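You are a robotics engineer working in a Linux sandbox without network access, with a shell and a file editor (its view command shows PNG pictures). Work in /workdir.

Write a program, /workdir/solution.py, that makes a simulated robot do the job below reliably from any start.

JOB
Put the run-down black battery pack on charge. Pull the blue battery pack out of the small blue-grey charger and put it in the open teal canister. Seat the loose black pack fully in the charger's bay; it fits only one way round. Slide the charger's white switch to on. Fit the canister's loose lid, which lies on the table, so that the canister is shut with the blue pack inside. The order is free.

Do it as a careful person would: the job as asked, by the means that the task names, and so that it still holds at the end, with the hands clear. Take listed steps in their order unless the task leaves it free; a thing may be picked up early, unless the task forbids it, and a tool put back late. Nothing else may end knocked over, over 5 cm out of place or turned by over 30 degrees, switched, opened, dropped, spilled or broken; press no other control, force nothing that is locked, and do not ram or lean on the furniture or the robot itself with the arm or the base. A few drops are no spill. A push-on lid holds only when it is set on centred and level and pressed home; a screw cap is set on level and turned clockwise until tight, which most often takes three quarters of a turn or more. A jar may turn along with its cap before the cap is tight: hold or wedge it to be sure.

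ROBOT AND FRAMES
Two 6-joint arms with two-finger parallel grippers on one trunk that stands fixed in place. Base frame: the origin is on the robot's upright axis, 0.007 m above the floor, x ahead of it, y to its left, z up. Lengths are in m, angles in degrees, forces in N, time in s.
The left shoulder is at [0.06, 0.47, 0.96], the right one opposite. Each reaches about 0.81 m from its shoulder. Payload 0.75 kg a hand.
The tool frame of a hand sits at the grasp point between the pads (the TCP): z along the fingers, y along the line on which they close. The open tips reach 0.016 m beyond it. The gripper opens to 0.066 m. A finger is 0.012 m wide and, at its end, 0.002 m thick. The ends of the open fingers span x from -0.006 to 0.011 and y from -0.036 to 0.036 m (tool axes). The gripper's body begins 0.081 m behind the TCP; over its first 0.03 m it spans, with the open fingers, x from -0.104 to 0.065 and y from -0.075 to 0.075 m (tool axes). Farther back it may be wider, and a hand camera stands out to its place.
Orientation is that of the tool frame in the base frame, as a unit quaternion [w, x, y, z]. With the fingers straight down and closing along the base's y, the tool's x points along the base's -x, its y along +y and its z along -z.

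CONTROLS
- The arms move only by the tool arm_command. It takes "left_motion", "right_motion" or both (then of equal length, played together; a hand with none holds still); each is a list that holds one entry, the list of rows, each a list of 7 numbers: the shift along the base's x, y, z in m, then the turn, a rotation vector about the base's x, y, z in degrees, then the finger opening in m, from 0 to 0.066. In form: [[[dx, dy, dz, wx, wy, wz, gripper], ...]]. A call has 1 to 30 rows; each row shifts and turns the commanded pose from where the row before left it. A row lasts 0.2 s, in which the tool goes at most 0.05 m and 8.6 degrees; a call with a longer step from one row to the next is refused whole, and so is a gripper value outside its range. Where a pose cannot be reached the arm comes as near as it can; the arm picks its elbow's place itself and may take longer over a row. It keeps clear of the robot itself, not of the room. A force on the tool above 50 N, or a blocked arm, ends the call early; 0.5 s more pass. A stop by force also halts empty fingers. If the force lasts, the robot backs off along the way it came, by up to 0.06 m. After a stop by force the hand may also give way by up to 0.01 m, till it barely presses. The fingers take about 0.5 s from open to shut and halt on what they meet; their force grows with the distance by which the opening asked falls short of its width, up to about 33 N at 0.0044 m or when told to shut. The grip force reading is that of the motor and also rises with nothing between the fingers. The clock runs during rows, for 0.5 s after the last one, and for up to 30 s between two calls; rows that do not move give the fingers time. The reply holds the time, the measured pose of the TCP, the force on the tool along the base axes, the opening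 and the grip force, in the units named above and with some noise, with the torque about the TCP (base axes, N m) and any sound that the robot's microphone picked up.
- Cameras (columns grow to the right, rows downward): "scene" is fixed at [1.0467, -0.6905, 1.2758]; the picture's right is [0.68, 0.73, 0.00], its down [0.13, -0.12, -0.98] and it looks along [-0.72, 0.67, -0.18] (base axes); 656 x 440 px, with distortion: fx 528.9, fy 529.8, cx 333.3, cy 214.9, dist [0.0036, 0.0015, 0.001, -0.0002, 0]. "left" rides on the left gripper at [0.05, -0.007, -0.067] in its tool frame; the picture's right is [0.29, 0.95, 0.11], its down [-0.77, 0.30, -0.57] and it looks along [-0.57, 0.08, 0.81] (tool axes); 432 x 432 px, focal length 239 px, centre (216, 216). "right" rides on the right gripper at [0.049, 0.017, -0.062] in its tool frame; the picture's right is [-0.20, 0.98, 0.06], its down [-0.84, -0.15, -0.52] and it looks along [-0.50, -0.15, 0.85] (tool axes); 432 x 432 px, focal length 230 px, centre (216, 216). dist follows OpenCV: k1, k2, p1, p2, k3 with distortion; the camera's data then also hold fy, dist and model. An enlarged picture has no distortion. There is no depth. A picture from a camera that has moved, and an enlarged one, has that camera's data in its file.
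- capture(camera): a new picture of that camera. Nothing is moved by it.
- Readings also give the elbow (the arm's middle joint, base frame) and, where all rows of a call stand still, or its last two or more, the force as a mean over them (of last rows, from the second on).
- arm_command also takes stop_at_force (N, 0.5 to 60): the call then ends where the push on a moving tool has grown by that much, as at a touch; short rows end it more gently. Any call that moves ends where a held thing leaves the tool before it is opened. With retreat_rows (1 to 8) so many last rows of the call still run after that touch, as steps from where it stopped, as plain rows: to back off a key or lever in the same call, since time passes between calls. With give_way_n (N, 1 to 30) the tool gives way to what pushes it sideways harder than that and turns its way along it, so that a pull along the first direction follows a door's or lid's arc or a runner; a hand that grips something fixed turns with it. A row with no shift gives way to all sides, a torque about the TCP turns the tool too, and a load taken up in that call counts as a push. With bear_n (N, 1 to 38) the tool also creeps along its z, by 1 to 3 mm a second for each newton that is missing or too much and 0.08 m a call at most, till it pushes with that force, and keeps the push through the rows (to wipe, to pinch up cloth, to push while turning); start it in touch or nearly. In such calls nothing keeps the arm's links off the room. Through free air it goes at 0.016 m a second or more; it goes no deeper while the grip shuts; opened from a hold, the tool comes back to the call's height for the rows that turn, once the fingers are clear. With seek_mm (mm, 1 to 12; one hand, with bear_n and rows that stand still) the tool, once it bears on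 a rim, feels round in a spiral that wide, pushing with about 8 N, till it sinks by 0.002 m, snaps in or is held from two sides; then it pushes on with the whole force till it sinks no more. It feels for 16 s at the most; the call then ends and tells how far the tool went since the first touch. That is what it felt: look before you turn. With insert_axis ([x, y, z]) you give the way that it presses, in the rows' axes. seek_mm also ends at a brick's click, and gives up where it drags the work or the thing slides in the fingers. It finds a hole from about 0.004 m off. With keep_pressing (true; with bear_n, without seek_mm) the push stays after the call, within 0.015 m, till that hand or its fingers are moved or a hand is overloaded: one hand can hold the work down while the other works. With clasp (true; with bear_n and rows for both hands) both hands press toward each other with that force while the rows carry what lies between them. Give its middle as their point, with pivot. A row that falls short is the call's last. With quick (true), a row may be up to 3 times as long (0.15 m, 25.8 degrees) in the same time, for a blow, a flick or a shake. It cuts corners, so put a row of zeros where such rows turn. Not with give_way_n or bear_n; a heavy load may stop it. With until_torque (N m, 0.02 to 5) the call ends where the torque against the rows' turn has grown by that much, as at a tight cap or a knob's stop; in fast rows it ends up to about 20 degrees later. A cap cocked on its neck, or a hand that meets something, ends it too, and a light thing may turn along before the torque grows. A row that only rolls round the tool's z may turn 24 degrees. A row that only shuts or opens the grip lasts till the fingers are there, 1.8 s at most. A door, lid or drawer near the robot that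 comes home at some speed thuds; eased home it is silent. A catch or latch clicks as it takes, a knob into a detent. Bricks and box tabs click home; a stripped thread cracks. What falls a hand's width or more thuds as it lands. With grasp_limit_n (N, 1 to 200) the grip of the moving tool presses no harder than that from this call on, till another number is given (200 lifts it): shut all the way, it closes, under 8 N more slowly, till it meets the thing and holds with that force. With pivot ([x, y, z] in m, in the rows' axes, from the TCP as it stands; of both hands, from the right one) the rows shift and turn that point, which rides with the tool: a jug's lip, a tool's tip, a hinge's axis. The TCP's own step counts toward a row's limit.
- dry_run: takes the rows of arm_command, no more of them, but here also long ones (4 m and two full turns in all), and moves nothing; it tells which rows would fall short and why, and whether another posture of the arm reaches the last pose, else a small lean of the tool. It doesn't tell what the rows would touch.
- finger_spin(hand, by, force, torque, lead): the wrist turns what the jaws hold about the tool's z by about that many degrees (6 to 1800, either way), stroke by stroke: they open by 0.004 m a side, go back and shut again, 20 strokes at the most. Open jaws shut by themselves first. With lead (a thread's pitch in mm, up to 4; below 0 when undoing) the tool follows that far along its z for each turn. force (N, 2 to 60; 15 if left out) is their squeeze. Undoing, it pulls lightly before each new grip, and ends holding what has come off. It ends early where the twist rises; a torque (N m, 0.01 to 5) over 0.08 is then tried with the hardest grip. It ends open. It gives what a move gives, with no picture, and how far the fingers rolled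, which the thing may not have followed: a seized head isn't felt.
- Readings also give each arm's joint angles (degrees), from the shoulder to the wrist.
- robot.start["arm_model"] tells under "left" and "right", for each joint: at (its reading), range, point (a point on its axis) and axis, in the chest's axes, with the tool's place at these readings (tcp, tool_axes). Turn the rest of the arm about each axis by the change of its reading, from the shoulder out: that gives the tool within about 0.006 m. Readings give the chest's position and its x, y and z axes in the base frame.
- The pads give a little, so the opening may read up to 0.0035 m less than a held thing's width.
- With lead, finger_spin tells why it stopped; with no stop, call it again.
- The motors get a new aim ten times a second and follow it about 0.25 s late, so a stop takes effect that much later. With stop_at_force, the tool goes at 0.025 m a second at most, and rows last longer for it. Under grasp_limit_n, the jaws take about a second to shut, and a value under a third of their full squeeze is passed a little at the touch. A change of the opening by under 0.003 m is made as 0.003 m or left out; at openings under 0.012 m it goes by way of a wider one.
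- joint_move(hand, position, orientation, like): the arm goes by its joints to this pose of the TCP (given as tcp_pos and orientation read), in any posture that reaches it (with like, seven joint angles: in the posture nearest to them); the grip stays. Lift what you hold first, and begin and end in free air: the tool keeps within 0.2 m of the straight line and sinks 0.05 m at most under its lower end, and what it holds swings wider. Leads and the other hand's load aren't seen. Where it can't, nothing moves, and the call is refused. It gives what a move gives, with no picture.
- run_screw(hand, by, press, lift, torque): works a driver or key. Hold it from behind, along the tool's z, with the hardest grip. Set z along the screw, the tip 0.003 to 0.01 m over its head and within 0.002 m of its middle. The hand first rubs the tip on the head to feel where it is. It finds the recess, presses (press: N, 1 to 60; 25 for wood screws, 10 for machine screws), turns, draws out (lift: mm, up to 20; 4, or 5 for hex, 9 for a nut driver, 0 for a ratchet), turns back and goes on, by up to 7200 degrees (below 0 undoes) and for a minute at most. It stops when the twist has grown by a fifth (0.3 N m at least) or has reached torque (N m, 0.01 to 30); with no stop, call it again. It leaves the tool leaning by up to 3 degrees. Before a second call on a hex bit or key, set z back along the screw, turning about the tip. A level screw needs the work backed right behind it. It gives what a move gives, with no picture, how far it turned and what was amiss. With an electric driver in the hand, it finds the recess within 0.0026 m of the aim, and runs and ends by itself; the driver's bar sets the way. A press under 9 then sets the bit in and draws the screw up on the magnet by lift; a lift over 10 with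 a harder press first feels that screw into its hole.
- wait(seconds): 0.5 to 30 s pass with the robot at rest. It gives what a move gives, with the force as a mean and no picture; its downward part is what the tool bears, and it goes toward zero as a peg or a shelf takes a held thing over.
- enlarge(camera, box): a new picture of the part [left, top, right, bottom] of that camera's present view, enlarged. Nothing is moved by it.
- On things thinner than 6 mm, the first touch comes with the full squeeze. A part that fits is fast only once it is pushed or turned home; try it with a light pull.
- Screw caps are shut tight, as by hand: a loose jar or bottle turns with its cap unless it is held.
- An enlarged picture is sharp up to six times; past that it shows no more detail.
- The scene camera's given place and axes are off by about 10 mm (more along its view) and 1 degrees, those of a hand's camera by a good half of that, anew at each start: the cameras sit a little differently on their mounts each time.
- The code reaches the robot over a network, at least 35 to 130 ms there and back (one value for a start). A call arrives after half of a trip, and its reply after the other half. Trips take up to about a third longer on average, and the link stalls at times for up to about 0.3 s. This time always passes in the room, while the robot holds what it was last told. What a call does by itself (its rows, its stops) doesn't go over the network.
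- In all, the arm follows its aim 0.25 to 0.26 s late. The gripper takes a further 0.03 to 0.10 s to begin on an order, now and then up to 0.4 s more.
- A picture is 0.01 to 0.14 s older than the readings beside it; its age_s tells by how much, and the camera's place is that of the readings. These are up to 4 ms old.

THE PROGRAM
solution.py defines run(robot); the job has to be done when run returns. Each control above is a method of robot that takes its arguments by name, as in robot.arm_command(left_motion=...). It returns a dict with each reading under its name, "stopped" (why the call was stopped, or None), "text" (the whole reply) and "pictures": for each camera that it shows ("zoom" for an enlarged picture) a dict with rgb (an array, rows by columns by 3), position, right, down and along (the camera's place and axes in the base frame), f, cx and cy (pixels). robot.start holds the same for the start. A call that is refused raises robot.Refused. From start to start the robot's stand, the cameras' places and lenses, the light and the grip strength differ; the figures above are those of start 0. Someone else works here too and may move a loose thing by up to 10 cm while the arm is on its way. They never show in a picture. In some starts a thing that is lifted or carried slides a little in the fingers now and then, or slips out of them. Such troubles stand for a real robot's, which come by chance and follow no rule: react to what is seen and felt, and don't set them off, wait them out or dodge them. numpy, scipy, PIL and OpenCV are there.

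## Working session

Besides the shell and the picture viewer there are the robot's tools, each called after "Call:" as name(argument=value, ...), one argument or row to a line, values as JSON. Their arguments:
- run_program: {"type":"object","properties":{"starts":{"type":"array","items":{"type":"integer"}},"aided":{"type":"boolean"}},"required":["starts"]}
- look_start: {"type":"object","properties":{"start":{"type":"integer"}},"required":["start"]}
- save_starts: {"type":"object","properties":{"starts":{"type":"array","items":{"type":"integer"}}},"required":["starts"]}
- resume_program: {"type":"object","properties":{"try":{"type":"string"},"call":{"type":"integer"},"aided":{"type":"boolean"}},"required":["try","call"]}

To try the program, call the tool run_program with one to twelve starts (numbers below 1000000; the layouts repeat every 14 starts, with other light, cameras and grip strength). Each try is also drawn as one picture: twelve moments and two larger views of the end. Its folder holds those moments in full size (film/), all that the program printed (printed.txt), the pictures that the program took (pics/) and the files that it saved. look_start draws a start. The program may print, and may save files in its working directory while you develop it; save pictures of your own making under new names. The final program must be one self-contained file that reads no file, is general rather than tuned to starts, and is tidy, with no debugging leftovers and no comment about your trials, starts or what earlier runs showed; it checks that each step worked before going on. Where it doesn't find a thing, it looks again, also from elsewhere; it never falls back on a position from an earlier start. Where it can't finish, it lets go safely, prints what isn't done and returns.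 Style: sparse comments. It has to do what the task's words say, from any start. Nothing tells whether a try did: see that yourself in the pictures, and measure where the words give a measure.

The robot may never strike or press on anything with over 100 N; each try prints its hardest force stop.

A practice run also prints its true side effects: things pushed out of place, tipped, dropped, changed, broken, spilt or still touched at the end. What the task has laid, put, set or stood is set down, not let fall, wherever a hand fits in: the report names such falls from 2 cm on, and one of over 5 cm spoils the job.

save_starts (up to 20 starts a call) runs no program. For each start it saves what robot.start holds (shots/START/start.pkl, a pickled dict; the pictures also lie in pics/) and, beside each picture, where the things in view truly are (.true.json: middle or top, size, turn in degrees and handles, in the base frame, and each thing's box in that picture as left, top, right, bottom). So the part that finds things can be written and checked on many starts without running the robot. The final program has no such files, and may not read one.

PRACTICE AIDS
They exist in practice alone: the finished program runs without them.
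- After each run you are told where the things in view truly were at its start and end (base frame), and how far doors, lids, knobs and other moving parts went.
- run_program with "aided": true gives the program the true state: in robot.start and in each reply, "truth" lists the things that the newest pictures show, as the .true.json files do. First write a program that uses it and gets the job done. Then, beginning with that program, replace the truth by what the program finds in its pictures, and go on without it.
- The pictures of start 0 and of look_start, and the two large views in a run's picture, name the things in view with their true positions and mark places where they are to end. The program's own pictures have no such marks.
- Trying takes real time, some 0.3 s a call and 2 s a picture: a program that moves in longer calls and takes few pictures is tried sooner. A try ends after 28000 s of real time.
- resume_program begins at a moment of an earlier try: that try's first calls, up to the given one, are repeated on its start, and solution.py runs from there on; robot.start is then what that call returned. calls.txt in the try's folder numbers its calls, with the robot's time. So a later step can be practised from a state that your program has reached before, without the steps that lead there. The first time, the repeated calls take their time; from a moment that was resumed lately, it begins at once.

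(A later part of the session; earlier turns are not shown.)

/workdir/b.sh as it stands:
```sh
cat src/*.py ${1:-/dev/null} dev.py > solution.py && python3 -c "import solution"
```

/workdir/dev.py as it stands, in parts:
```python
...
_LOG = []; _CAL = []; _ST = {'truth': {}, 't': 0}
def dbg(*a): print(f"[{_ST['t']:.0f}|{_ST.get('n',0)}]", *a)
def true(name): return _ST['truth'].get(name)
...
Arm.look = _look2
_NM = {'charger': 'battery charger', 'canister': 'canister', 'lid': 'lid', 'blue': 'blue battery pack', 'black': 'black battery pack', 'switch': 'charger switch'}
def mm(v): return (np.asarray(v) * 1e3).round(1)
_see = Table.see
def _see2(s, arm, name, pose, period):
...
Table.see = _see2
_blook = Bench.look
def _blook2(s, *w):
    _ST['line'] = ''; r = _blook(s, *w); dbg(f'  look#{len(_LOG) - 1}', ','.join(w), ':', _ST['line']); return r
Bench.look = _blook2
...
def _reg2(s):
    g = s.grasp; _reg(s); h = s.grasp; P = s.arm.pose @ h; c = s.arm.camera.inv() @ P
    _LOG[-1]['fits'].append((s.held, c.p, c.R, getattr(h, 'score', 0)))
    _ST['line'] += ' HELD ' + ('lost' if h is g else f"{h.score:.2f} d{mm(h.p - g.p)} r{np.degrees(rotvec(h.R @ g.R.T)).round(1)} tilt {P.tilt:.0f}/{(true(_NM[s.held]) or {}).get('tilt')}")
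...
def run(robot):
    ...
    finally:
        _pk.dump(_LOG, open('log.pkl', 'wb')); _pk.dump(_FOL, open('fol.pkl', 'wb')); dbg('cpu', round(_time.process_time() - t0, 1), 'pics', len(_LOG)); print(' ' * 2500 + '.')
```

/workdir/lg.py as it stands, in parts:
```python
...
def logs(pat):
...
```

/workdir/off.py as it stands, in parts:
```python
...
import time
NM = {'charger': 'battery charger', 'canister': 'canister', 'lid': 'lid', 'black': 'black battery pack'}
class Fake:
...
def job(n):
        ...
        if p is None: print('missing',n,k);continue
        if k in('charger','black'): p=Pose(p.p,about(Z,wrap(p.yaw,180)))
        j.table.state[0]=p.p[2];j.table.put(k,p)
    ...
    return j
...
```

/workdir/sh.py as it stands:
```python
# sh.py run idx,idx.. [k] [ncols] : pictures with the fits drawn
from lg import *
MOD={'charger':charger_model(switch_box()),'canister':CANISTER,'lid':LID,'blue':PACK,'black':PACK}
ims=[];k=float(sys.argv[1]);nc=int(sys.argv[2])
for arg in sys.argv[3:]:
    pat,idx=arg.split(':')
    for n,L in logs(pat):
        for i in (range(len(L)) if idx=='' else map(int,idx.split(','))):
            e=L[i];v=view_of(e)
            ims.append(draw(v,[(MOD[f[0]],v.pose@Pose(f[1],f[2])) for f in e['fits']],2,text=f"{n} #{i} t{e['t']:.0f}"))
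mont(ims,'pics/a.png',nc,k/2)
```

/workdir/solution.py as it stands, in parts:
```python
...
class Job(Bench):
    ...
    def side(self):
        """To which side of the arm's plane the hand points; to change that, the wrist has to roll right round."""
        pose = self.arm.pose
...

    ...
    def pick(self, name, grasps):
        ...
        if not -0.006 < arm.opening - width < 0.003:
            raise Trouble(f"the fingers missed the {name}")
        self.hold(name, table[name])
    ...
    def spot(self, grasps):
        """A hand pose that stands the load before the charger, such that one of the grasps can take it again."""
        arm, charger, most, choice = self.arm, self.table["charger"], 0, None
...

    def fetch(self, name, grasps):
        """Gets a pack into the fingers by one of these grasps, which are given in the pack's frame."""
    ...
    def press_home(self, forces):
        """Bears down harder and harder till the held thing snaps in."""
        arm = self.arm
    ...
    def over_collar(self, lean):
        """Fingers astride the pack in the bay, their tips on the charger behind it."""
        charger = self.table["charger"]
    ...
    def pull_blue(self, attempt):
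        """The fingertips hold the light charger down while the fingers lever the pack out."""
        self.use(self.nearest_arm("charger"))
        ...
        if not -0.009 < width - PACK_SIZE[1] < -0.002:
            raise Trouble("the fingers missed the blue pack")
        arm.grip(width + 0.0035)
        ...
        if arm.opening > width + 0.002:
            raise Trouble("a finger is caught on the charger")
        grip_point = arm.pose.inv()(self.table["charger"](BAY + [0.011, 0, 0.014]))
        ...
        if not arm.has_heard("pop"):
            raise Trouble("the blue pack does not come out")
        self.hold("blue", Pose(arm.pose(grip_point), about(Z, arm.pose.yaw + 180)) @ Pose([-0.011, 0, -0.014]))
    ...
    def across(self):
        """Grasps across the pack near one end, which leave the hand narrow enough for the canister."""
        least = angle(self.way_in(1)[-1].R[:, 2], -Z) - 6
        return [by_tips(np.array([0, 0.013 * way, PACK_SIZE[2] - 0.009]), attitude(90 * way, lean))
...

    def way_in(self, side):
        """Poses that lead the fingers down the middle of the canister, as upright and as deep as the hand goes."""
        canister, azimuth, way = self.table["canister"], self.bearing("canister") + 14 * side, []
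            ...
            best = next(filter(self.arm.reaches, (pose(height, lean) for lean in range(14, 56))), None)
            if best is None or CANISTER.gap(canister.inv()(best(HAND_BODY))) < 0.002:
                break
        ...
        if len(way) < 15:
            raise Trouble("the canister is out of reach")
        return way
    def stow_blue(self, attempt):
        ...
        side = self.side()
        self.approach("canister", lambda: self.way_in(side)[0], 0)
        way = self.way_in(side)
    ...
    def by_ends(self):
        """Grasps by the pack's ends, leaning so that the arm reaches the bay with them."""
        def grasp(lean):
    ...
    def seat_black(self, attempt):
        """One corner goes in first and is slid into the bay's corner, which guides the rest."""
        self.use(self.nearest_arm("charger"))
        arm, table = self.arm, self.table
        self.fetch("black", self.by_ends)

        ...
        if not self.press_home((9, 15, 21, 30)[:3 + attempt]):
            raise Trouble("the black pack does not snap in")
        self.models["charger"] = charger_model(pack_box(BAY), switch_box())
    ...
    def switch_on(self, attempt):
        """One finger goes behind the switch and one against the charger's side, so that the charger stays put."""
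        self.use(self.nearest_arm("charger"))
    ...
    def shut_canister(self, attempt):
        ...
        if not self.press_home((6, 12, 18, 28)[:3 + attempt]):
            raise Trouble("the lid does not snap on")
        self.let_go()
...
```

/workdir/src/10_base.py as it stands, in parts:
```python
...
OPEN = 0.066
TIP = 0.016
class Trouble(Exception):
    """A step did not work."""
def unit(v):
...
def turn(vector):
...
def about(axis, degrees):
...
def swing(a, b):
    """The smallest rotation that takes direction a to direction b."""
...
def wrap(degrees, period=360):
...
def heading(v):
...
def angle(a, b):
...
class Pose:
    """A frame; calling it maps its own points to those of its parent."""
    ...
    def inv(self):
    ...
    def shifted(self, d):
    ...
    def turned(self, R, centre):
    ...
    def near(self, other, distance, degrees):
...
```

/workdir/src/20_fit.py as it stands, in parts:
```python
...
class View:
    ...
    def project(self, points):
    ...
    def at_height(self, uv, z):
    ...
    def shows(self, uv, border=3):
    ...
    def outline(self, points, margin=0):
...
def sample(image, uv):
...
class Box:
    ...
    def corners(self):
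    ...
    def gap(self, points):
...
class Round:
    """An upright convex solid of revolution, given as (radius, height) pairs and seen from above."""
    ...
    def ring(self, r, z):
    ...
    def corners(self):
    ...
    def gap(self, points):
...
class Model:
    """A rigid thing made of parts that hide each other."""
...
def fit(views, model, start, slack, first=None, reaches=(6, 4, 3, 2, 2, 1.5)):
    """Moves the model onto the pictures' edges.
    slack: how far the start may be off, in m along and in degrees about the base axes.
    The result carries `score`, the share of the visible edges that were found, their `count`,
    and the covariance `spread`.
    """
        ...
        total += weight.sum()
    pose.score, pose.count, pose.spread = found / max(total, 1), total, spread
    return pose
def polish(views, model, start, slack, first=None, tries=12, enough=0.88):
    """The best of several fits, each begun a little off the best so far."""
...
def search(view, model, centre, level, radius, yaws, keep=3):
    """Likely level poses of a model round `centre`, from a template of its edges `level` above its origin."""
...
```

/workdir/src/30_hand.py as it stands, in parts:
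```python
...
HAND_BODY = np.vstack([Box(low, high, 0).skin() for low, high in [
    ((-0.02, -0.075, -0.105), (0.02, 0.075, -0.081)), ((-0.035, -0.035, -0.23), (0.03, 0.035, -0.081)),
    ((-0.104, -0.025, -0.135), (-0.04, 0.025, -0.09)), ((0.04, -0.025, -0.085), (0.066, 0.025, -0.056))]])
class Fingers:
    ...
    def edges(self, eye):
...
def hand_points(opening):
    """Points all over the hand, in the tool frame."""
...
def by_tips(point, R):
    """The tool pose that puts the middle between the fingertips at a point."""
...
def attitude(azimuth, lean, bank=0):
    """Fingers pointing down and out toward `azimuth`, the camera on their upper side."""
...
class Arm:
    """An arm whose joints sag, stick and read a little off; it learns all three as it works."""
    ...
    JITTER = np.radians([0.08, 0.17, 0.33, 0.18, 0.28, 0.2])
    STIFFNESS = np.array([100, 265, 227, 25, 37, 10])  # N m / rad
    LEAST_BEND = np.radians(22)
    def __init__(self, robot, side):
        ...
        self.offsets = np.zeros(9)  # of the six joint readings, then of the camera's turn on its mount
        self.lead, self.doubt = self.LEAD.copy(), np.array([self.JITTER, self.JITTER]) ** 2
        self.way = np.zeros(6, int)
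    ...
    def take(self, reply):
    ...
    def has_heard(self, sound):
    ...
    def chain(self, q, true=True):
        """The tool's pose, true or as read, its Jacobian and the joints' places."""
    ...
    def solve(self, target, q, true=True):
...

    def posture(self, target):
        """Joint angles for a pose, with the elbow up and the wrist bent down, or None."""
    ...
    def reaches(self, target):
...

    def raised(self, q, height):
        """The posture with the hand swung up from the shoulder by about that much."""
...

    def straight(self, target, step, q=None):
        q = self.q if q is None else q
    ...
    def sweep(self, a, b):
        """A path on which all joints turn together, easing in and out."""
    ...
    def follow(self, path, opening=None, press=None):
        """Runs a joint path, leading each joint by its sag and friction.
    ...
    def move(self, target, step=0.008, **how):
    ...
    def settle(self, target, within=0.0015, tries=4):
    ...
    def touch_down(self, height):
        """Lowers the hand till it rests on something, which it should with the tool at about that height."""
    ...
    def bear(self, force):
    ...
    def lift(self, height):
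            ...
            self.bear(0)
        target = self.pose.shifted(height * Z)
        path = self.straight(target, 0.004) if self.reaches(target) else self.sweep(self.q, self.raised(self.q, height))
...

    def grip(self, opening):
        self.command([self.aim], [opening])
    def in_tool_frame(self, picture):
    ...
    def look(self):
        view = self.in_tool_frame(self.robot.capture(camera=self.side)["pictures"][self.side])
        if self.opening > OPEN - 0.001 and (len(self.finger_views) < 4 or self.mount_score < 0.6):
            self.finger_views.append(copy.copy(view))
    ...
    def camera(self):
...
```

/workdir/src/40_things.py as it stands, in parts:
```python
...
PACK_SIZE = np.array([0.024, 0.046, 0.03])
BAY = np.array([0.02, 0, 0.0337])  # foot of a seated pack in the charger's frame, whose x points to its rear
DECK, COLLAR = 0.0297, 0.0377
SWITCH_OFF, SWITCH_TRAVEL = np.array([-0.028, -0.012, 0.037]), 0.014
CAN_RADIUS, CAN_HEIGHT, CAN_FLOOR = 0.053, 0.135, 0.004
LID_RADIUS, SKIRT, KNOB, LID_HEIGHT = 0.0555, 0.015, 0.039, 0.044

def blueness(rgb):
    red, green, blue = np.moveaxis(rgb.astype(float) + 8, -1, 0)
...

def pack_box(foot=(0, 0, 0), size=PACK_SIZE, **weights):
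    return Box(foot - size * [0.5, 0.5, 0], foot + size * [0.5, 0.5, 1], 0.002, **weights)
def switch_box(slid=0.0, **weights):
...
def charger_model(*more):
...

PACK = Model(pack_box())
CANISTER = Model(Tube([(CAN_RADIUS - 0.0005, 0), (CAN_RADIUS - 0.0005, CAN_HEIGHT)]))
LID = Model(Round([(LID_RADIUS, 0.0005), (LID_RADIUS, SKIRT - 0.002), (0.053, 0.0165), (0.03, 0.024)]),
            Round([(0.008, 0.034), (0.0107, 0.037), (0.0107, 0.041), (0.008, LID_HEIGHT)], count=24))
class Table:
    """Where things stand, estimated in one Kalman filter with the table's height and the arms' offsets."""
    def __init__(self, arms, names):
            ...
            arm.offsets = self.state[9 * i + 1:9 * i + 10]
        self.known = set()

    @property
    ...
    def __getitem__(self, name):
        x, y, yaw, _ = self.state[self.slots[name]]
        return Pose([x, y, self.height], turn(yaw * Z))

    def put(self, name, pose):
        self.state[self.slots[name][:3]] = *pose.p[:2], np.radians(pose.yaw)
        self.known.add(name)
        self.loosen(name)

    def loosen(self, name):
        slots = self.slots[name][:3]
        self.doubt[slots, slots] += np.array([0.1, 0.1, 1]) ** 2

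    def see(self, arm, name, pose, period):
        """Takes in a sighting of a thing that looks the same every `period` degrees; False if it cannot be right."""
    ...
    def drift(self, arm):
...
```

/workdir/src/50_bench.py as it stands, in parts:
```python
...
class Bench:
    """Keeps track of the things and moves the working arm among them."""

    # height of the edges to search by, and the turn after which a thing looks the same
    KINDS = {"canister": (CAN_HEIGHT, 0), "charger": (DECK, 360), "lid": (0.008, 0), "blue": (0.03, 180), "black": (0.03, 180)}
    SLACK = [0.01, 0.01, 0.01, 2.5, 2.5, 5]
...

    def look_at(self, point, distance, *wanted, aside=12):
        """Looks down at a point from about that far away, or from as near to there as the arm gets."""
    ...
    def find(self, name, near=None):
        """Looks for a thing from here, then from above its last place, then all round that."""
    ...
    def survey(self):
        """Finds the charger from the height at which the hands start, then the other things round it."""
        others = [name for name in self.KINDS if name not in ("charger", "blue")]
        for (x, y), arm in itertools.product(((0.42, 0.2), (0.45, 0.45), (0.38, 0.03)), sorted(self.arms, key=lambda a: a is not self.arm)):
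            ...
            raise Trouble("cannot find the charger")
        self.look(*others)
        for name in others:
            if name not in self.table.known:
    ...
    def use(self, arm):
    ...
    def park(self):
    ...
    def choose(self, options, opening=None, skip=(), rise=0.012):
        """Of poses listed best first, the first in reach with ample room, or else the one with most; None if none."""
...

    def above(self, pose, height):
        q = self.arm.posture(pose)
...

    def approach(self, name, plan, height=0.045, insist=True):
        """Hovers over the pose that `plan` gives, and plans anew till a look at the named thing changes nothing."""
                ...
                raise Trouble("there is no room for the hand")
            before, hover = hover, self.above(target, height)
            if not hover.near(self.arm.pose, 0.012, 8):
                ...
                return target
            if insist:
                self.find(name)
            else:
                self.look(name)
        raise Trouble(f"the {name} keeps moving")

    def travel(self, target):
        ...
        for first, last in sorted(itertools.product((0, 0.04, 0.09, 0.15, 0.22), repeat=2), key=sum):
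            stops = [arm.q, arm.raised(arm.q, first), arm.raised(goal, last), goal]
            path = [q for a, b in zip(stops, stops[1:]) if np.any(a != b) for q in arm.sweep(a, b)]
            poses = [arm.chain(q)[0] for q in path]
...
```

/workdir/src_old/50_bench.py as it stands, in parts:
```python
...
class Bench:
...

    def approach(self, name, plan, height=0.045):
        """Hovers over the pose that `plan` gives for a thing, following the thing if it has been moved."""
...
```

View /workdir/pics/a.png

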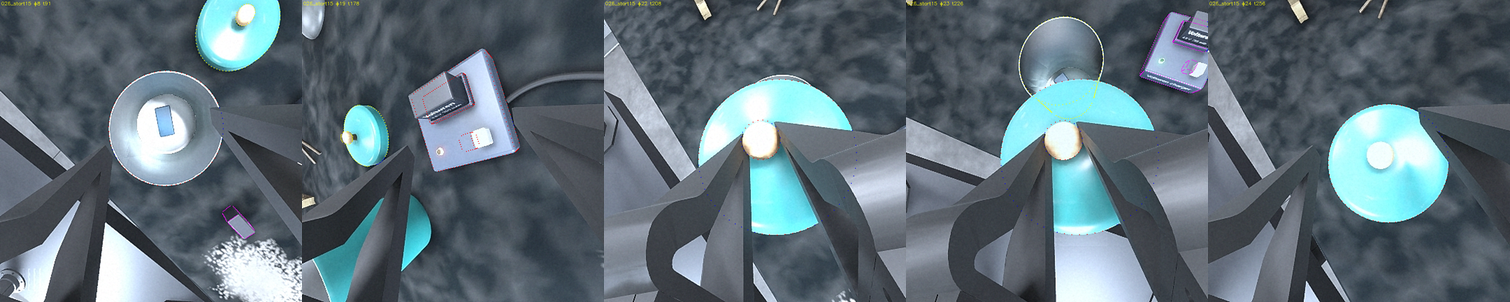

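```bash
cd /workdir && rm -rf src_old && cp -r src src_old && python3 - <<'E'
def sub(s,a,b,new):
    i=s.index(a);j=s.index(b,i);return s[:i]+new+s[j:]
def rep(s,a,b):
    assert a in s,a
    return s.replace(a,b)
p='src/20_fit.py';s=open(p).read()
s=rep(s,'''    The result carries `score`, the share of the visible edges that were found, their `count`,
    and the covariance `spread`.''','''    The result carries its `model`, the `count` of visible edges, the share of them that was found (`score`)
    and the covariance (`spread`).''')
s=rep(s,'pose.score, pose.count, pose.spread = found / max(total, 1), total, spread','pose.model, pose.count, pose.score, pose.spread = model, total, found / max(total, 1), spread')
open(p,'w').write(s)

p='src/30_hand.py';s=open(p).read()
s=rep(s,'[100, 265, 227, 25, 37, 10]','[100, 265, 227, 32, 45, 10]')
s=rep(s,'''        view = self.in_tool_frame(self.robot.capture(camera=self.side)["pictures"][self.side])
''','''        reply = self.robot.capture(camera=self.side)
        self.take(reply)
        view = self.in_tool_frame(reply["pictures"][self.side])
''')
open(p,'w').write(s)

p='src/40_things.py';s=open(p).read()
s=sub(s,'def blueness(','def pack_box(','''def blue_share(pixels):
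    """The share of blue among the pixels that glare has not washed out."""
    red, green, blue = pixels.reshape(-1, 3).T + 8.0
    tinted = (green > 1.2 * red) & (blue > 1.35 * red) & (blue > np.minimum(1.05 * green, 258))
    return (tinted.sum() + 3) / ((tinted | (blue < 258)).sum() + 10)


def gold_share(pixels):
    red, green, blue = pixels.reshape(-1, 3).T + 8.0
    return np.mean((red > 1.5 * blue) & (green > 1.25 * blue))


''')
s=rep(s,'''PACK = Model(pack_box())
''','''class Pack(Model):
    """A battery pack as it lies: its size and the direction of its top in a level frame."""

    def __init__(self, size=PACK_SIZE, top=Z):
        super().__init__(pack_box(size=size))
        self.size, self.top, self.middle = size, top, size * Z / 2

    def face(self, normal):
        a, b = np.eye(3)[np.abs(normal) < 0.5]
        u, v = np.meshgrid(*[np.linspace(-0.65, 0.65, 9)] * 2)
        return self.middle + (normal + u[..., None] * a + v[..., None] * b) * self.size / 2

    def as_seen(self, view, pose):
        """The same pack with its top where the picture says: opposite the gold contacts."""
        facing = unit(pose.inv()(view.pose.p) - self.middle) @ self.top
        normal = self.top * np.sign(facing)
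        uv = view.project(pose(self.face(normal)))
        if abs(facing) < 0.35 or not view.shows(uv).all():
            return self
        return Pack(self.size, -normal if gold_share(sample(view.rgb, uv)) > 0.04 else normal)

    def tipped(self, side):
        """The pack turned so that this side comes up, and its new frame in the old one."""
        R = swing(Z, side).round()
        pack = Pack(np.abs(self.size @ R), self.top @ R)
        return pack, Pose(self.middle - R @ pack.middle, R)


LIES = [Pack(), Pack().tipped(X)[0], Pack().tipped(Y)[0]]
''')
s=rep(s,'''        self.known = set()
''','''        self.known, self.perched = set(), {}
''')
s=rep(s,'''        return Pose([x, y, self.height], turn(yaw * Z))

    def put(self, name, pose):
        self.state[self.slots[name][:3]] = *pose.p[:2], np.radians(pose.yaw)
        self.known.add(name)
        self.loosen(name)

    def loosen(self, name):
        slots = self.slots[name][:3]
        self.doubt[slots, slots] += np.array([0.1, 0.1, 1]) ** 2
''','''        return self.perched.get(name) or Pose([x, y, self.height], turn(yaw * Z))

    def put(self, name, pose, perched=False):
        """Notes a thing's rough place; a perched one lies on another thing or leans against it."""
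        slots = self.slots[name][:3]
        self.state[slots] = *pose.p[:2], np.radians(pose.yaw)
        self.doubt[slots, slots] += np.array([0.1, 0.1, 1]) ** 2
        self.perched[name] = pose if perched else None
        self.known.add(name)
''')
s=rep(s,'''                self.known.add(name)
                return True''','''                self.perched[name] = None
                self.known.add(name)
                return True''')
open(p,'w').write(s)

p='src/50_bench.py';s=open(p).read()
s=sub(s,'    # height of the edges','    def look_at(','''    PERIODS = {"canister": 0, "charger": 360, "lid": 0, "blue pack": 180, "black pack": 180}  # degrees to look the same
    SLACK = [0.01, 0.01, 0.01, 2.5, 2.5, 5]

    def __init__(self, robot):
        self.arms = [Arm(robot, side) for side in ("right", "left")]
        self.arm = min(self.arms, key=lambda arm: round(abs(arm.pose.p[1]), 2))
        self.table = Table(self.arms, self.PERIODS)
        self.models = {"canister": CANISTER, "charger": charger_model(pack_box(BAY), switch_box()),
                       "lid": LID, "blue pack": Pack(), "black pack": Pack()}
        self.held = self.grasp = self.view = None
        self.fallen = set()

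    def best_fit(self, view, name, guesses, slack, share=0.55):
        """The fit from these (model, pose) guesses that the picture bears out best, showing that share of its edges."""
        def merit(pose):
            model = pose.model
            if pose.count < share * model.edges(pose.inv()(view.pose.p))[:, 6].sum():
                return 0
            if not isinstance(model, Pack):
                return pose.score
            blue = blue_share(view.rgb[view.outline(pose(model.corners())) > view.hidden])
            if blue < 0.25 if name == "blue pack" else blue > 0.35:
                return 0
            grain = np.median(np.abs(np.diff(sample(view.tone, view.project(pose(model.face(Z)))).mean(2), 2, 0)))
            return pose.score - 0.03 * max(grain - 4, 0) - 0.04 * (model is not self.models[name])

        fits = sorted((fit(view, model, pose, slack) for model, pose in guesses), key=merit, reverse=True)
        fits = [polish(view, f.model, Pose(f.p, f.R if f.tilt > 8 else about(Z, f.yaw)), slack, f)
                for f in fits[:4] if merit(f) > 0.3]
        return max((f for f in fits if merit(f) > 0.7), key=merit, default=None)

    def guesses(self, view, name, heights, near=None):
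        """Likely models and poses of a thing standing at one of these heights, near a place or all over the picture."""
        period, model, found = self.PERIODS[name], self.models[name], []
        yaws = {0: [0], 180: np.arange(-90, 90, 10), 360: np.arange(-45, 45, 6)}[period]
        others = [lie for lie in LIES if period == 180 and lie.size[2] != model.size[2]]
        for model, height in itertools.product([model, *others], heights):
            centre = view.at_height(view.c * [1, 0.8] if near is None else view.project(near), height)
            radius = 0.85 * np.linalg.norm(centre - view.pose.p) if near is None else 0.035
            level = {"canister": CAN_HEIGHT, "charger": DECK, "lid": SKIRT / 2}.get(name) or model.size[2]
            poses = search(view, model, centre, level, radius, yaws, keep=6 if period == 180 else 2)
            found += [(model, pose @ Pose(R=about(Z, yaw))) for pose in poses for yaw in range(0, max(period - 89, 1) if period == 360 else 1, 90)]
        return found

    def track(self, view, name, wanted):
        """Fits a thing where it is known to be."""
        place, share = self.table[name], 0.3 if wanted else 0.55
        slack = self.SLACK[:3] + [15] * 3 if name in self.fallen else self.SLACK
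        guesses = [(self.models[name], place)]
        pose = self.best_fit(view, name, guesses, slack, share)
        if wanted and self.PERIODS[name] == 180 and pose and pose.score < 0.92:
            pose = self.best_fit(view, name, guesses + self.guesses(view, name, [place.p[2]], place.p), slack, share)
        return pose

    def hunt(self, view, name):
        """Searches the whole picture for a thing."""
        heights, slack = [self.table.height], self.SLACK
        if not self.table.known:
            heights, slack = view.pose.p[2] - np.geomspace(0.24, 0.48, 9), [0.02, 0.02, 0.02, 4, 4, 6]
        elif name in self.fallen:
            heights = self.table.height + np.array([0, DECK / 2, DECK, CAN_HEIGHT - SKIRT][:3 + (name == "lid")])
            slack = self.SLACK[:3] + [15] * 3
        return self.best_fit(view, name, self.guesses(view, name, heights), slack)

    def note(self, name, pose):
        """Takes in a sighting; False if it cannot be right."""
        table, model = self.table, pose.model
        if isinstance(model, Pack):
            if abs(wrap(pose.yaw - table[name].yaw)) > 90:
                pose.R = pose.R @ about(Z, 180)
            model = model.as_seen(self.view, pose)
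        if name in self.fallen and (pose.tilt > 10 or pose.p[2] > table.height + 0.012):
            table.put(name, pose, perched=True)
        elif not table.see(self.arm, name, pose, self.PERIODS[name]):
            return False
        self.models[name] = model
        return True

    def regard_load(self):
        """Measures how the held thing sits in the fingers."""
        view, model, grasp = copy.copy(self.view), self.models[self.held], self.grasp
        view.pose = self.arm.pose.inv() @ view.pose
        view.hidden = view.hidden * (model is LID)
        slack = [0.003, 0.001, 0.003, 2, 8, 2]
        best = polish(view, model, grasp, slack, enough=0.8)
        if best.score < 0.8:
            shifts, grip = (-0.008, -0.004, 0, 0.004, 0.008), grasp(model.parts[-1].corners().mean(0))
            starts = [grasp.turned(about(Y, a), grip).shifted([x, 0, z]) for a in (-20, -10, 0, 10, 20) for x in shifts for z in shifts]
            first = max([best] + [fit(view, model, grasp, slack, start) for start in starts], key=lambda f: f.score)
            best = polish(view, model, grasp, slack, first)
        if best.score > 0.55:
            self.grasp = best

    def look(self, *wanted):
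        """Takes a picture, refreshes all known things in it and searches it for the wanted ones. Gives those seen."""
        arm, table, seen = self.arm, self.table, set()
        view = self.view = arm.look()
        table.drift(arm)
        if self.held:
            self.regard_load()
            view.hidden |= view.outline((arm.pose @ self.grasp)(self.models[self.held].corners()), 6)
        rest = copy.copy(view)
        for name, known in [(n, True) for n in self.PERIODS if n in table.known] + [(n, False) for n in wanted]:
            if name not in seen and name != self.held:
                part = view if name in self.fallen else rest
                pose = self.track(part, name, name in wanted) if known else self.hunt(part, name)
                if pose and self.note(name, pose):
                    seen.add(name)
                    rest.hidden = rest.hidden | view.outline(pose(pose.model.corners()), 1)
                    view.pose = rest.pose = arm.camera
        return seen

''')
s=s.replace("range(0, max(period - 89, 1) if period == 360 else 1, 90)","((0, 90, 180, 270) if period == 360 else (0,))")
s=rep(s,'''others = [name for name in self.KINDS if name not in ("charger", "blue")]''','''others = "canister", "lid", "black pack"''')
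s=rep(s,'''        self.look(*others)
''','''        self.table.put("black pack", self.table["charger"])
        self.table.known.remove("black pack")
        self.look(*others)
''')
open(p,'w').write(s)
E
cat > src/60_job.py <<'E'
# ---------------------------------------------------------------- picking up and putting down

class Handler(Bench):
    def nearest_arm(self, name):
        return min(self.arms, key=lambda arm: np.linalg.norm(arm.shoulder - self.table[name].p))

    def bearing(self, name):
        return heading(self.table[name].p - self.arm.shoulder)

    def side(self):
        """To which side of the arm's plane the hand points; to change that, the wrist has to roll right round."""
        pose = self.arm.pose
        return np.sign(wrap(heading(pose.R[:, 0]) - heading(pose.p - self.arm.shoulder)))

    def hold(self, name, pose):
        """Notes a thing as held; the pads have centred it, and squared it if it is a pack."""
        model, grasp = self.models[name], self.arm.pose.inv() @ pose
        grip = grasp(model.parts[-1].corners().mean(0))
        if isinstance(model, Pack):
            grasp = grasp.turned(swing(grasp.R @ grasp.R[1].round(), Y), grip)
        self.held, self.grasp = name, grasp.shifted(-grip * Y)
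        self.table.known.discard(name)
        self.fallen.discard(name)

    def pick(self, name, *kinds):
        """Picks a thing up. Each kind gives grasps in the thing's frame; a later kind serves where none before does."""
        arm, table = self.arm, self.table

        def plan():
            choices = (self.choose((table[name] @ grasp for grasp in kind()), OPEN, skip=[name]) for kind in kinds)
            return next(filter(None, choices), None)

        target = self.approach(name, plan)
        width = np.ptp(table[name](self.models[name].parts[-1].corners()) @ target.R[:, 1])
        arm.move(target.shifted(0.012 * Z), opening=min(width + 0.021, OPEN))
        arm.settle(target)
        arm.grip(0)
        if not -0.006 < arm.opening - width < 0.003:
            self.fallen.add(name)
            raise Trouble(f"the fingers missed the {name}")
        self.hold(name, table[name])
        arm.lift(0.015)
        self.look()

    def let_go(self, opening=OPEN):
        self.arm.grip(opening)
        self.held = None
        self.arm.lift(0.04)
        if opening < OPEN:
            self.arm.grip(OPEN)

    def spot(self, grasps):
        """A hand pose that stands the load before the charger, such that one of the grasps can take it again."""
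        arm, charger, most, choice = self.arm, self.table["charger"], 0, None
        hand = self.grasp.inv()
        hand = hand.shifted(-min(hand(hand_points(OPEN))[:, 2].min(), 0) * Z)
        ahead = self.bearing("charger") - heading(hand.R[:, 2])
        for aside, x, y in itertools.product((20, 35, 50, -20, 70, -50, 90, -90, 120, -120, 150, -150, 180),
                                             (-0.11, -0.14, -0.17, -0.2), (-0.02, 0.01, -0.05, 0.04, -0.09)):
            place = Pose(charger([x, y, 0]), about(Z, ahead + aside * arm.outward))
            room = self.room((place @ hand).shifted(0.01 * Z), OPEN)
            if room > most + 0.002 and arm.reaches(place @ hand):
                again = self.choose([place @ grasp for grasp in grasps], OPEN) if grasps else None
                room = min(room, self.room(again, OPEN)) if again else room * (not grasps)
                if room > most + 0.002:
                    most, choice = room, place @ hand
                if room > 0.011:
                    break
        return choice

    def set_down(self, grasps=()):
        arm = self.arm
        target = self.approach(None, lambda: self.spot(grasps), 0.04)
        arm.move(target.shifted(0.01 * Z))
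        arm.touch_down(target.p[2])
        self.table.put(self.held, arm.pose @ self.grasp)
        self.let_go()

    def any_grasps(self, name):
        tips = max(self.models[name].size[2] - 0.016, 0.008) * Z
        azimuths = sorted(range(0, 360, 90), key=lambda a: abs(wrap(self.table[name].yaw + a - self.bearing(name))))
        return [by_tips(tips, attitude(azimuth, lean)) for lean in (25, 35, 12, 45, 0, -15, -30, 55) for azimuth in azimuths]

    def righting_grasps(self, name):
        """Grasps halfway between a pack's upper face and the side that has to come up."""
        pack = self.models[name]
        sides = (X, -X) if pack.top[2] else (pack.top,)
        attitudes = [attitude(heading(-way * side), way * lean) for lean in (40, 35, 45) for side in sides for way in (1, -1)]
        return [by_tips(pack.middle + 0.002 * R[:, 2], R) for R in attitudes]

    def fetch(self, name, grasps, upright=False):
        """Gets a pack into the fingers by one of the grasps, setting it down and taking it anew as often as needed."""
        def toppled():
            return upright and self.models[name].top[2] < 1

        def wanted():
            return self.righting_grasps(name) if toppled() else grasps()

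        for _ in range(8):
            if self.held:
                hand = self.grasp.inv()
                if any(hand.near(grasp, 0.009, 14) for grasp in wanted()):
                    if not toppled():
                        return
                    self.models[name], frame = self.models[name].tipped(-unit(hand.R[:, 2] * [1, 1, 0]).round())
                    self.grasp = self.grasp @ frame
                self.set_down(wanted())
            if name not in self.table.known:
                self.find(name)
            self.pick(name, wanted, lambda: self.any_grasps(name))
        raise Trouble(f"cannot get a good hold of the {name}")

    def press_home(self, forces):
        """Bears down harder and harder till the held thing snaps in."""
        arm = self.arm
        with contextlib.suppress(Trouble):
            for force in forces:
                if not arm.has_heard("snap"):
                    arm.bear(force)
        arm.bear(0)
        return arm.has_heard("snap")

    def recover(self):
        """After a mishap: finds out whether the load is still there, and backs off upward."""
        arm = self.arm
        if self.held:
            arm.grip(0)
            if arm.opening < 0.012:
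                self.table.put(self.held, arm.pose @ self.grasp)
                self.table.known.remove(self.held)
                self.fallen.add(self.held)
                self.held = None
        else:
            arm.grip(min(arm.opening + 0.006, OPEN))
        for _ in range(4):
            arm.lift(0.03)
            if self.room(arm.pose, OPEN) > 0.003:
                break
        if not self.held:
            arm.grip(OPEN)


# ---------------------------------------------------------------- the job

class Job(Handler):
    misfits = 0

    def over_collar(self, lean):
        """Fingers astride the pack in the bay, their tips on the charger behind it."""
        charger = self.table["charger"]
        toe = [0.047, 0, max(DECK, COLLAR - 0.0115 / np.tan(np.radians(lean + 17.8)))]
        R = charger.R @ attitude(0, lean)
        return Pose(charger(toe) - R @ [-0.0036, 0, TIP], R)

    def pull_blue(self, attempt):
        """The fingertips hold the light charger down while the fingers lever the pack out."""
        if self.held or self.fallen:
            return
        self.use(self.nearest_arm("charger"))
        arm, force = self.arm, min(16 + 3 * attempt, 22)

        def plan():
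            return self.over_collar(next((a + 8 for a in range(23, 47) if arm.reaches(self.over_collar(a))), 54))

        target = self.approach("charger", plan)
        arm.move(target.shifted(0.014 * Z), opening=0.06)
        arm.settle(target.shifted(0.007 * Z), 0.002)
        arm.grip(0)
        width = arm.opening
        if not -0.009 < width - PACK_SIZE[1] < -0.002:
            raise Trouble("the fingers missed the blue pack")
        if not arm.has_heard("pop"):
            arm.grip(width + 0.0035)
            arm.touch_down(target.p[2])
            arm.bear(force)
            arm.grip(0)
            if arm.opening > width + 0.002:
                raise Trouble("a finger is caught on the charger")
        in_hand = arm.pose.inv() @ self.table["charger"] @ Pose(BAY)
        for _ in range(4):
            if not arm.has_heard("pop"):
                pose = arm.pose
                arm.move(pose.turned(about(pose.R[:, 1], -2), pose([0, 0, TIP])), press=force)
        arm.bear(0)
        if not arm.has_heard("pop"):
            raise Trouble("the blue pack does not come out")
        self.hold("blue pack", arm.pose @ in_hand)
        self.models["charger"] = charger_model(switch_box())
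        arm.lift(0.03)
        self.look()

    def across(self):
        """Grasps across the pack near one end, which leave the hand narrow enough for the canister."""
        _, length, height = self.models["blue pack"].size
        least = angle(self.way_in(1, PACK_SIZE[0])[-1].R[:, 2], -Z) - 6
        return [by_tips(np.array([0, (length / 2 - 0.01) * way, height - 0.009]), attitude(90 * way, lean))
                for lean in (least, least + 8, least + 16) for way in (1, -1)]

    def way_in(self, side, opening):
        """Poses that lead the fingers down the middle of the canister, as upright and as deep as the hand goes."""
        canister, azimuth, way = self.table["canister"], self.bearing("canister") + 14 * side, []
        bulk = HAND_BODY if opening < 0.026 else hand_points(opening + 0.005)

        def pose(height, lean):
            inside = np.clip((CAN_HEIGHT - height) / np.cos(np.radians(lean)), 0, 0.065)
            tips = canister.p + about(Z, azimuth) @ [0.004 + inside * np.sin(np.radians(lean)), 0, height]
            return by_tips(tips, attitude(azimuth, lean))

        for height in np.arange(CAN_HEIGHT + 0.06, 0.03, -0.005):
            best = next(filter(self.arm.reaches, (pose(height, lean) for lean in range(14, 56))), None)
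            if best is None or CANISTER.gap(canister.inv()(best(bulk))) < 0.002:
                break
            way.append(best)
        if len(way) < 17:
            raise Trouble("the canister is out of reach")
        return way

    def blue_is_inside(self):
        """Looks into the canister for a patch that is bluer than its white floor."""
        self.approach("canister", lambda: self.way_in(self.side(), 0)[0], 0)
        self.look()
        view, canister, wall = self.view, self.table["canister"], CANISTER.parts[0]
        floor, mouth = (view.outline(canister(wall.ring(CAN_RADIUS - 0.004, z))) for z in (CAN_FLOOR, CAN_HEIGHT))
        red, _, blue = view.rgb[(floor & mouth) > view.hidden].T + 8.0
        return len(red) > 50 and np.mean(blue / red > 1.2 * np.median(blue / red)) > 0.025

    def stow_blue(self, attempt):
        arm, table = self.arm, self.table
        over_mouth = np.linalg.norm((table["blue pack"].p - table["canister"].p)[:2]) < CAN_RADIUS + 0.04
        if not self.held and "blue pack" not in table.known and over_mouth and self.blue_is_inside():
            return
        self.fetch("blue pack", self.across)
        side = self.side()
        self.approach("canister", lambda: self.way_in(side, arm.opening)[0], 0)
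        way = self.way_in(side, arm.opening)
        postures = [arm.posture(pose) for pose in way]
        arm.follow(postures[1:-6:2])
        arm.settle(way[-6])
        arm.follow(postures[-5:], press=0)
        table.put("blue pack", arm.pose @ self.grasp)
        table.known.remove("blue pack")
        arm.grip(arm.opening + 0.005)
        self.held = None
        arm.grip(0.02)
        arm.follow(postures[:-6:-1] + postures[-6::-2], press=0)
        arm.grip(OPEN)
        if not self.blue_is_inside():
            self.fallen.add("blue pack")
            raise Trouble("the blue pack is not in the canister")

    def by_ends(self):
        """Grasps by the pack's ends, leaning so that the arm reaches the bay with them."""
        def grasp(lean):
            return by_tips(np.array([0.005, 0, 0.013]), attitude(0, lean))

        over_bay = self.table["charger"] @ Pose(BAY + 0.03 * Z)
        least = next((lean for lean in range(30, 50, 2) if self.arm.reaches(over_bay @ grasp(lean - 4))), 50)
        return [grasp(least + more) for more in (0, -4, 8)]

    def seat_black(self, attempt):
        """One corner goes in first and is slid into the bay's corner, which guides the rest."""
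        arm, table = self.arm, self.table
        self.fetch("black pack", self.by_ends, upright=True)

        def seated():
            return table["charger"] @ Pose(BAY) @ self.grasp.inv()

        arm.move(self.approach("charger", seated, 0.035).shifted(0.014 * Z))
        self.look("charger")
        charger = table["charger"]
        toward = np.array([-1, np.sign(charger.inv()(arm.shoulder)[1]), 0])
        corner, slide = charger(BAY + toward * PACK_SIZE / 2), charger.R @ toward * 0.0025
        tilted = seated().turned(turn(charger.R @ np.radians([-5 * toward[1], -7, 0])), corner)
        arm.settle(tilted.shifted(0.008 * Z - slide))
        arm.heard.clear()
        arm.touch_down(tilted.p[2] + 0.002)
        rest = (arm.pose.p[2] - tilted.p[2]) * Z
        arm.bear(6)
        arm.move(tilted.shifted(0.4 * slide + rest), 0.0015, press=6)
        arm.move(seated().shifted(-0.4 * slide + rest), 0.0015, press=6)
        if not self.press_home((12, 18, 24, 30)):
            self.misfits += 1
            if self.misfits % 3 == 0:
                self.grasp = self.grasp @ Pose(R=about(Z, 180))  # so it was the wrong way round
            raise Trouble("the black pack does not snap in")
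        self.models["charger"] = charger_model(pack_box(BAY), switch_box())
        self.held = None

    def switch_slid(self):
        """How far the switch stands from its off end."""
        self.find("charger")
        charger, tight = self.table["charger"], [0.0007] * 3 + [0.5] * 3
        return max(np.arange(0, SWITCH_TRAVEL + 0.001, 0.002),
                   key=lambda slid: fit(self.view, Model(switch_box(slid)), charger, tight, reaches=(2, 1.5)).score)

    def switch_on(self, attempt):
        """One finger goes behind the switch and one against the charger's side, so that the charger stays put."""
        arm, table = self.arm, self.table

        def squeezes():
            for skew, lean in itertools.product((0, 6, 12, 18), range(30, 47, 4)):
                tips = np.array([SWITCH_OFF[0] + 0.001 - 0.0004 * skew * arm.outward, -0.0275, DECK])
                yield table["charger"] @ by_tips(tips, attitude(-skew * arm.outward, lean, 20))

        target = self.approach("charger", lambda: self.choose(squeezes(), OPEN, skip=["charger"]))
        arm.move(target.shifted(0.02 * Z), opening=0.058)
        arm.settle(target)
        arm.heard.clear()
        with contextlib.suppress(Trouble):
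            arm.move(target.shifted(table["charger"].R @ [0, -SWITCH_TRAVEL / 2, 0]), 0.002, opening=0.037, press=0)
        for opening in (0.0335, 0.03):
            if not arm.has_heard("click"):
                arm.grip(opening)
        self.let_go(0.045)
        self.models["charger"] = charger_model(pack_box(BAY), switch_box(SWITCH_TRAVEL))
        if self.switch_slid() < SWITCH_TRAVEL - 0.003:
            raise Trouble("the switch is not on")

    def by_knob(self):
        for lean, aside, side in itertools.product(range(30, 61, 3), (12, 8, 18, 25, 33, 42), (1, -1)):
            R = attitude(self.bearing("lid") - self.table["lid"].yaw + aside * side * self.arm.outward, lean)
            yield by_tips(KNOB * Z + 0.008 * R[:, 2], R)

    def shut_canister(self, attempt):
        if not self.held:
            if "lid" not in self.table.known:
                self.find("lid")
            self.use(self.nearest_arm("lid"))
            self.pick("lid", self.by_knob)
        arm, table, side = self.arm, self.table, self.side()

        def shut():
            pose = Pose(table["canister"]((CAN_HEIGHT - 0.014) * Z)) @ self.grasp.inv()
            spin = about(Z, self.bearing("canister") + 15 * side - heading(pose.R[:, 0]))
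            return pose.turned(spin, table["canister"].p)

        self.approach("canister", lambda: shut().shifted(about(Z, self.bearing("canister")) @ [-0.11, 0, 0]), 0.04)
        self.travel(self.above(shut(), 0.035))
        self.look()
        arm.settle(shut().shifted(0.02 * Z))
        arm.heard.clear()
        arm.touch_down(shut().p[2] + 0.003)
        if not self.press_home((6, 12, 18, 24, 30)[:4 + attempt]):
            raise Trouble("the lid does not snap on")
        self.models["canister"] = Model(Round([(LID_RADIUS, 0), (LID_RADIUS, CAN_HEIGHT + 0.03)]))
        self.held = None

    def persist(self, step):
        for attempt in range(8):
            try:
                if attempt:
                    self.recover()
                return step(attempt)
            except Trouble:
                if attempt == 7:
                    raise

    def work(self):
        steps = [("pull the blue pack out", self.pull_blue), ("put it in the canister", self.stow_blue),
                 ("seat the black pack", self.seat_black), ("switch the charger on", self.switch_on),
                 ("shut the canister", self.shut_canister)]
        try:
            self.survey()
            while steps:
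                self.persist(steps[0][1])
                steps.pop(0)
                if not self.held and self.arm.asked < OPEN:
                    self.persist(lambda attempt: self.let_go())
        except Trouble as trouble:
            print(f"Stopped: {trouble}. Not done: {', '.join(words for words, _ in steps)}.")
            with contextlib.suppress(Trouble):
                self.recover()
                if self.held:
                    self.set_down()
        with contextlib.suppress(Trouble):
            self.persist(lambda attempt: self.park())


def run(robot):
    Job(robot).work()
E
python3 - <<'E'
s=open('/workdir/dev.py').read()
s=s.replace("'blue': 'blue battery pack', 'black': 'black battery pack',","'blue': 'blue battery pack', 'black': 'black battery pack', 'blue pack': 'blue battery pack', 'black pack': 'black battery pack',")
a=s.index('_see = Table.see');b=s.index('_blook = ')
s=s[:a]+'''_note = Bench.note
def _note2(s, name, pose):
    c = s.arm.camera.inv() @ pose; _LOG[-1]['fits'].append((name, c.p, c.R, pose.score, getattr(pose.model, 'size', None)))
    s.table.surprise = -1; ok = _note(s, name, pose); t = true(_NM[name]); m = s.models[name]
    _ST['line'] += f" {name[:5]} {pose.score:.2f}/{s.table.surprise:.0f}" + ('' if ok else ' REJECTED') + (str(mm(s.table[name].p - [*t['centre'][:2], t['foot_top_z'][0]]).round().astype(int)) if t and ok and 'centre' in t else '')
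    if s.table.perched.get(name): _ST['line'] += f' PERCH t{pose.tilt:.0f}'
    if isinstance(m, Pack) and m.top[2] < 1: _ST['line'] += f" LIE h{m.size[2] * 1e3:.0f} top{m.top.astype(int)} truetilt {t and t.get('tilt')}"
    return ok
Bench.note = _note2
for _n in ('blue_is_inside', 'switch_slid'):
    def _w(s, _f=getattr(Job, _n), _n=_n):
        r = _f(s); dbg('  check', _n, r); return r
    setattr(Job, _n, _w)
'''+s[b:]
s=s.replace("(s.held, c.p, c.R, getattr(h, 'score', 0)))","(s.held, c.p, c.R, getattr(h, 'score', 0), getattr(s.models[s.held], 'size', None)))")
s=s.replace("','.join(w)","','.join(n[:5] for n in w)")
open('/workdir/dev.py','w').write(s)
s=open('/workdir/sh.py').read()
s=s.replace(",'blue':PACK,'black':PACK}","}").replace("MOD[f[0]]","MOD.get(f[0]) or Pack(*f[4:])")
open('/workdir/sh.py','w').write(s)
s=open('/workdir/off.py').read()
s=s.replace("'black': 'black","'black pack': 'black").replace("('charger','black')","('charger','black pack')")
open('/workdir/off.py','w').write(s)
p='/workdir/src/50_bench.py';s=open(p).read()
s=s.replace("height=0.045, insist=True):","height=0.045):").replace('''            if insist:
                self.find(name)
            else:
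                self.look(name)
        raise Trouble(f"the {name} keeps moving")''','''            if name:
                self.find(name)
            else:
                self.look()
        raise Trouble("things keep moving")''')
open(p,'w').write(s)
E
./b.sh
cat > t14.py <<'E'
from off import *
from lg import logs
j=job(7);n,L=next(logs('026_start7'));e=L[21];arm=j.arm;arm.q=e['q'];arm.opening=.02;arm.adrift=False
j.table.known-={'black pack'}
j.held='lid';j.table.known.discard('lid');j.grasp=Pose(*e['tool']).inv()@Pose(*e['cam'])@Pose(*e['fits'][0][1:3])
side=j.side();table=j.table
pose = Pose(table["canister"]((CAN_HEIGHT - 0.014) * Z)) @ j.grasp.inv()
T=pose.turned(about(Z, j.bearing("canister") + 15 * side - heading(pose.R[:, 0])), table["canister"].p).shifted(about(Z, j.bearing("canister")) @ [-0.11, 0, 0.04])
g=arm.posture(T);print(side,np.degrees(arm.q),np.degrees(g),j.room(arm.pose),j.room(T))
for h in(.04,.09,.15,.22):
    P=arm.chain(arm.raised(arm.q,h))[0];print(h,P.p,j.room(P))
E
python3 t14.py
```

```text
-1.0 [  6.1488  19.6741  86.399    9.8359  44.8761 158.5869] [ 10.9531 -34.3983 116.3259  11.9758  69.3543 155.4081] 0.022669207191310485 0.026519984035008763
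0.04 [0.5795 0.3878 1.0061] 0.022943640744891202
0.09 [0.5525 0.3884 1.0526] 0.028186179052997674
0.15 [0.5137 0.3903 1.104 ] 0.017882761406761705
0.22 [0.4605 0.3941 1.1567] 0.07037072248166162
```

```bash
cd /workdir && cat > ed.py <<'E'
class F:
    def __init__(s,n): import glob; s.p=glob.glob(f'/workdir/src/{n}*.py')[0] if n[0].isdigit() else '/workdir/'+n; s.s=open(s.p).read()
    def __enter__(s): return s
    def __exit__(s,t,*a):
        if t is None: open(s.p,'w').write(s.s)
    def sub(s,a,b,new):
        i=s.s.index(a);j=s.s.index(b,i+1) if b else len(s.s);s.s=s.s[:i]+new+s.s[j:]
    def rep(s,a,b):
        assert a in s.s,a
        s.s=s.s.replace(a,b)
E
python3 - <<'E'
from ed import F
with F('30') as f:
    f.sub('    def raised(','    def straight(','''    def raised(self, pose, height):
        """The pose that much higher, drawn back as far as the arm's length demands."""
        x, y, z = self.wrist(pose)
        excess = np.hypot(x, y) - np.sqrt((self.span - 0.001) ** 2 - (z + height) ** 2)
        return pose.shifted(height * Z - max(excess, 0) * unit(np.array([x, y, 0])))

''')
    f.sub('    def posture(','        seed = ','''    def wrist(self, pose):
        return pose.p - pose.R[:, 2] * np.linalg.norm(self.tool.p - self.points[4]) - self.shoulder

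    def posture(self, target):
        """Joint angles for a pose, with the elbow up and the wrist bent down, or None."""
        if np.linalg.norm(self.wrist(target)) > self.span:
            return None
        bearing = heading(self.wrist(target)) - heading(self.points[4] - self.shoulder)
''')
    f.rep('''        self.lead, self.doubt =''','''        self.span = np.linalg.norm(self.wrist(self.chain(self.limits[:, 0])[0]))
        self.lead, self.doubt =''')
    f.sub('        target = self.pose.shifted(height * Z)','    def grip(','''        self.move(self.raised(self.pose, height), 0.004)

''')
    f.rep("np.sqrt((self.span - 0.001) ** 2 - (z + height) ** 2)","np.sqrt(max((self.span - 0.001) ** 2 - (z + height) ** 2, 0.01))")
with F('50') as f:
    f.sub('    def above(','    def approach(','')
    f.rep('self.above(target, height)','self.arm.raised(target, height)')
    f.rep('''stops = [arm.q, arm.raised(arm.q, first), arm.raised(goal, last), goal]
            path = [q for a, b in zip(stops, stops[1:]) if np.any(a != b) for q in arm.sweep(a, b)]''','''vias = [arm.solve(arm.raised(arm.chain(q)[0], rise), q) for q, rise in ((arm.q, first), (goal, last)) if rise]
            path = [q for a, b in zip([arm.q, *vias], [*vias, goal]) for q in arm.sweep(a, b)]''')
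with F('60') as f:
    f.rep('self.above(shut(), 0.035)','arm.raised(shut(), 0.035)')
E
./b.sh; cat > t11.py <<'E'
from off import *
for n in range(14):
    j=job(n);arm=j.arm;t0=time.time()
    w=j.way_in(1,.023);w2=j.way_in(1,.029)
    print(n,arm.span,'stow lean',round(angle(w[-1].R[:,2],-Z)),'tip z',round(w[-1]([0,0,TIP])[2]-j.table.height,3),round(w2[-1]([0,0,TIP])[2]-j.table.height,3),len(w2),'%.1fs'%(time.time()-t0))
E
python3 t11.py
```

```text
0 0.6028992714008378 stow lean 14 tip z 0.06 0.075 25 0.1s
1 0.6031871988151302 stow lean 14 tip z 0.06 0.075 25 0.1s
2 0.6030054279319578 stow lean 14 tip z 0.06 0.075 25 0.1s
3 0.603168144673503 stow lean 28 tip z 0.064 0.094 21 0.1s
4 0.6031618841873527 stow lean 14 tip z 0.06 0.075 25 0.1s
5 0.6032069041037469 stow lean 14 tip z 0.06 0.075 25 0.1s
6 0.6031941135268538 stow lean 14 tip z 0.06 0.075 25 0.1s
7 0.6029636752343638 stow lean 14 tip z 0.06 0.075 25 0.1s
8 0.6031228179853356 stow lean 14 tip z 0.06 0.075 25 0.1s
9 0.6030301349282814 stow lean 14 tip z 0.06 0.075 25 0.1s
10 0.6030733673732777 stow lean 14 tip z 0.06 0.075 25 0.1s
11 0.6029974163895808 stow lean 14 tip z 0.06 0.075 25 0.1s
12 0.6030979895951548 stow lean 14 tip z 0.06 0.075 25 0.1s
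13 0.6030491053909735 stow lean 14 tip z 0.06 0.075 25 0.1s
```

```bash
cd /workdir && python3 - <<'E'
from ed import F
with F('60') as f:
    f.rep('sides = (X, -X) if pack.top[2] else (pack.top,)','sides = (X, -X) if pack.top[2] or name == "blue pack" else (pack.top,)')
    f.rep('def fetch(self, name, grasps, upright=False):','def fetch(self, name, grasps):')
    f.rep('''            return upright and self.models[name].top[2] < 1
''','''            top = self.models[name].top
            return top[0] != 0 if name == "blue pack" else top[2] < 1
''')
    f.rep('self.by_ends, upright=True)','self.by_ends)')
    f.rep('self.way_in(1, PACK_SIZE[0])','self.way_in(1)');f.rep('def way_in(self, side, opening)','def way_in(self, side)')
    f.rep('''        bulk = HAND_BODY if opening < 0.026 else hand_points(opening + 0.005)
''','');f.rep('best(bulk)','best(HAND_BODY)');f.rep('self.way_in(self.side(), 0)','self.way_in(self.side())');f.rep('self.way_in(side, arm.opening)','self.way_in(side)')
with F('dev.py') as f:
    f.rep("print(' ' * 2500 + '.')","print('\\n' * 2500 + '.')")
E
./b.sh
```

```text
(no output)
```

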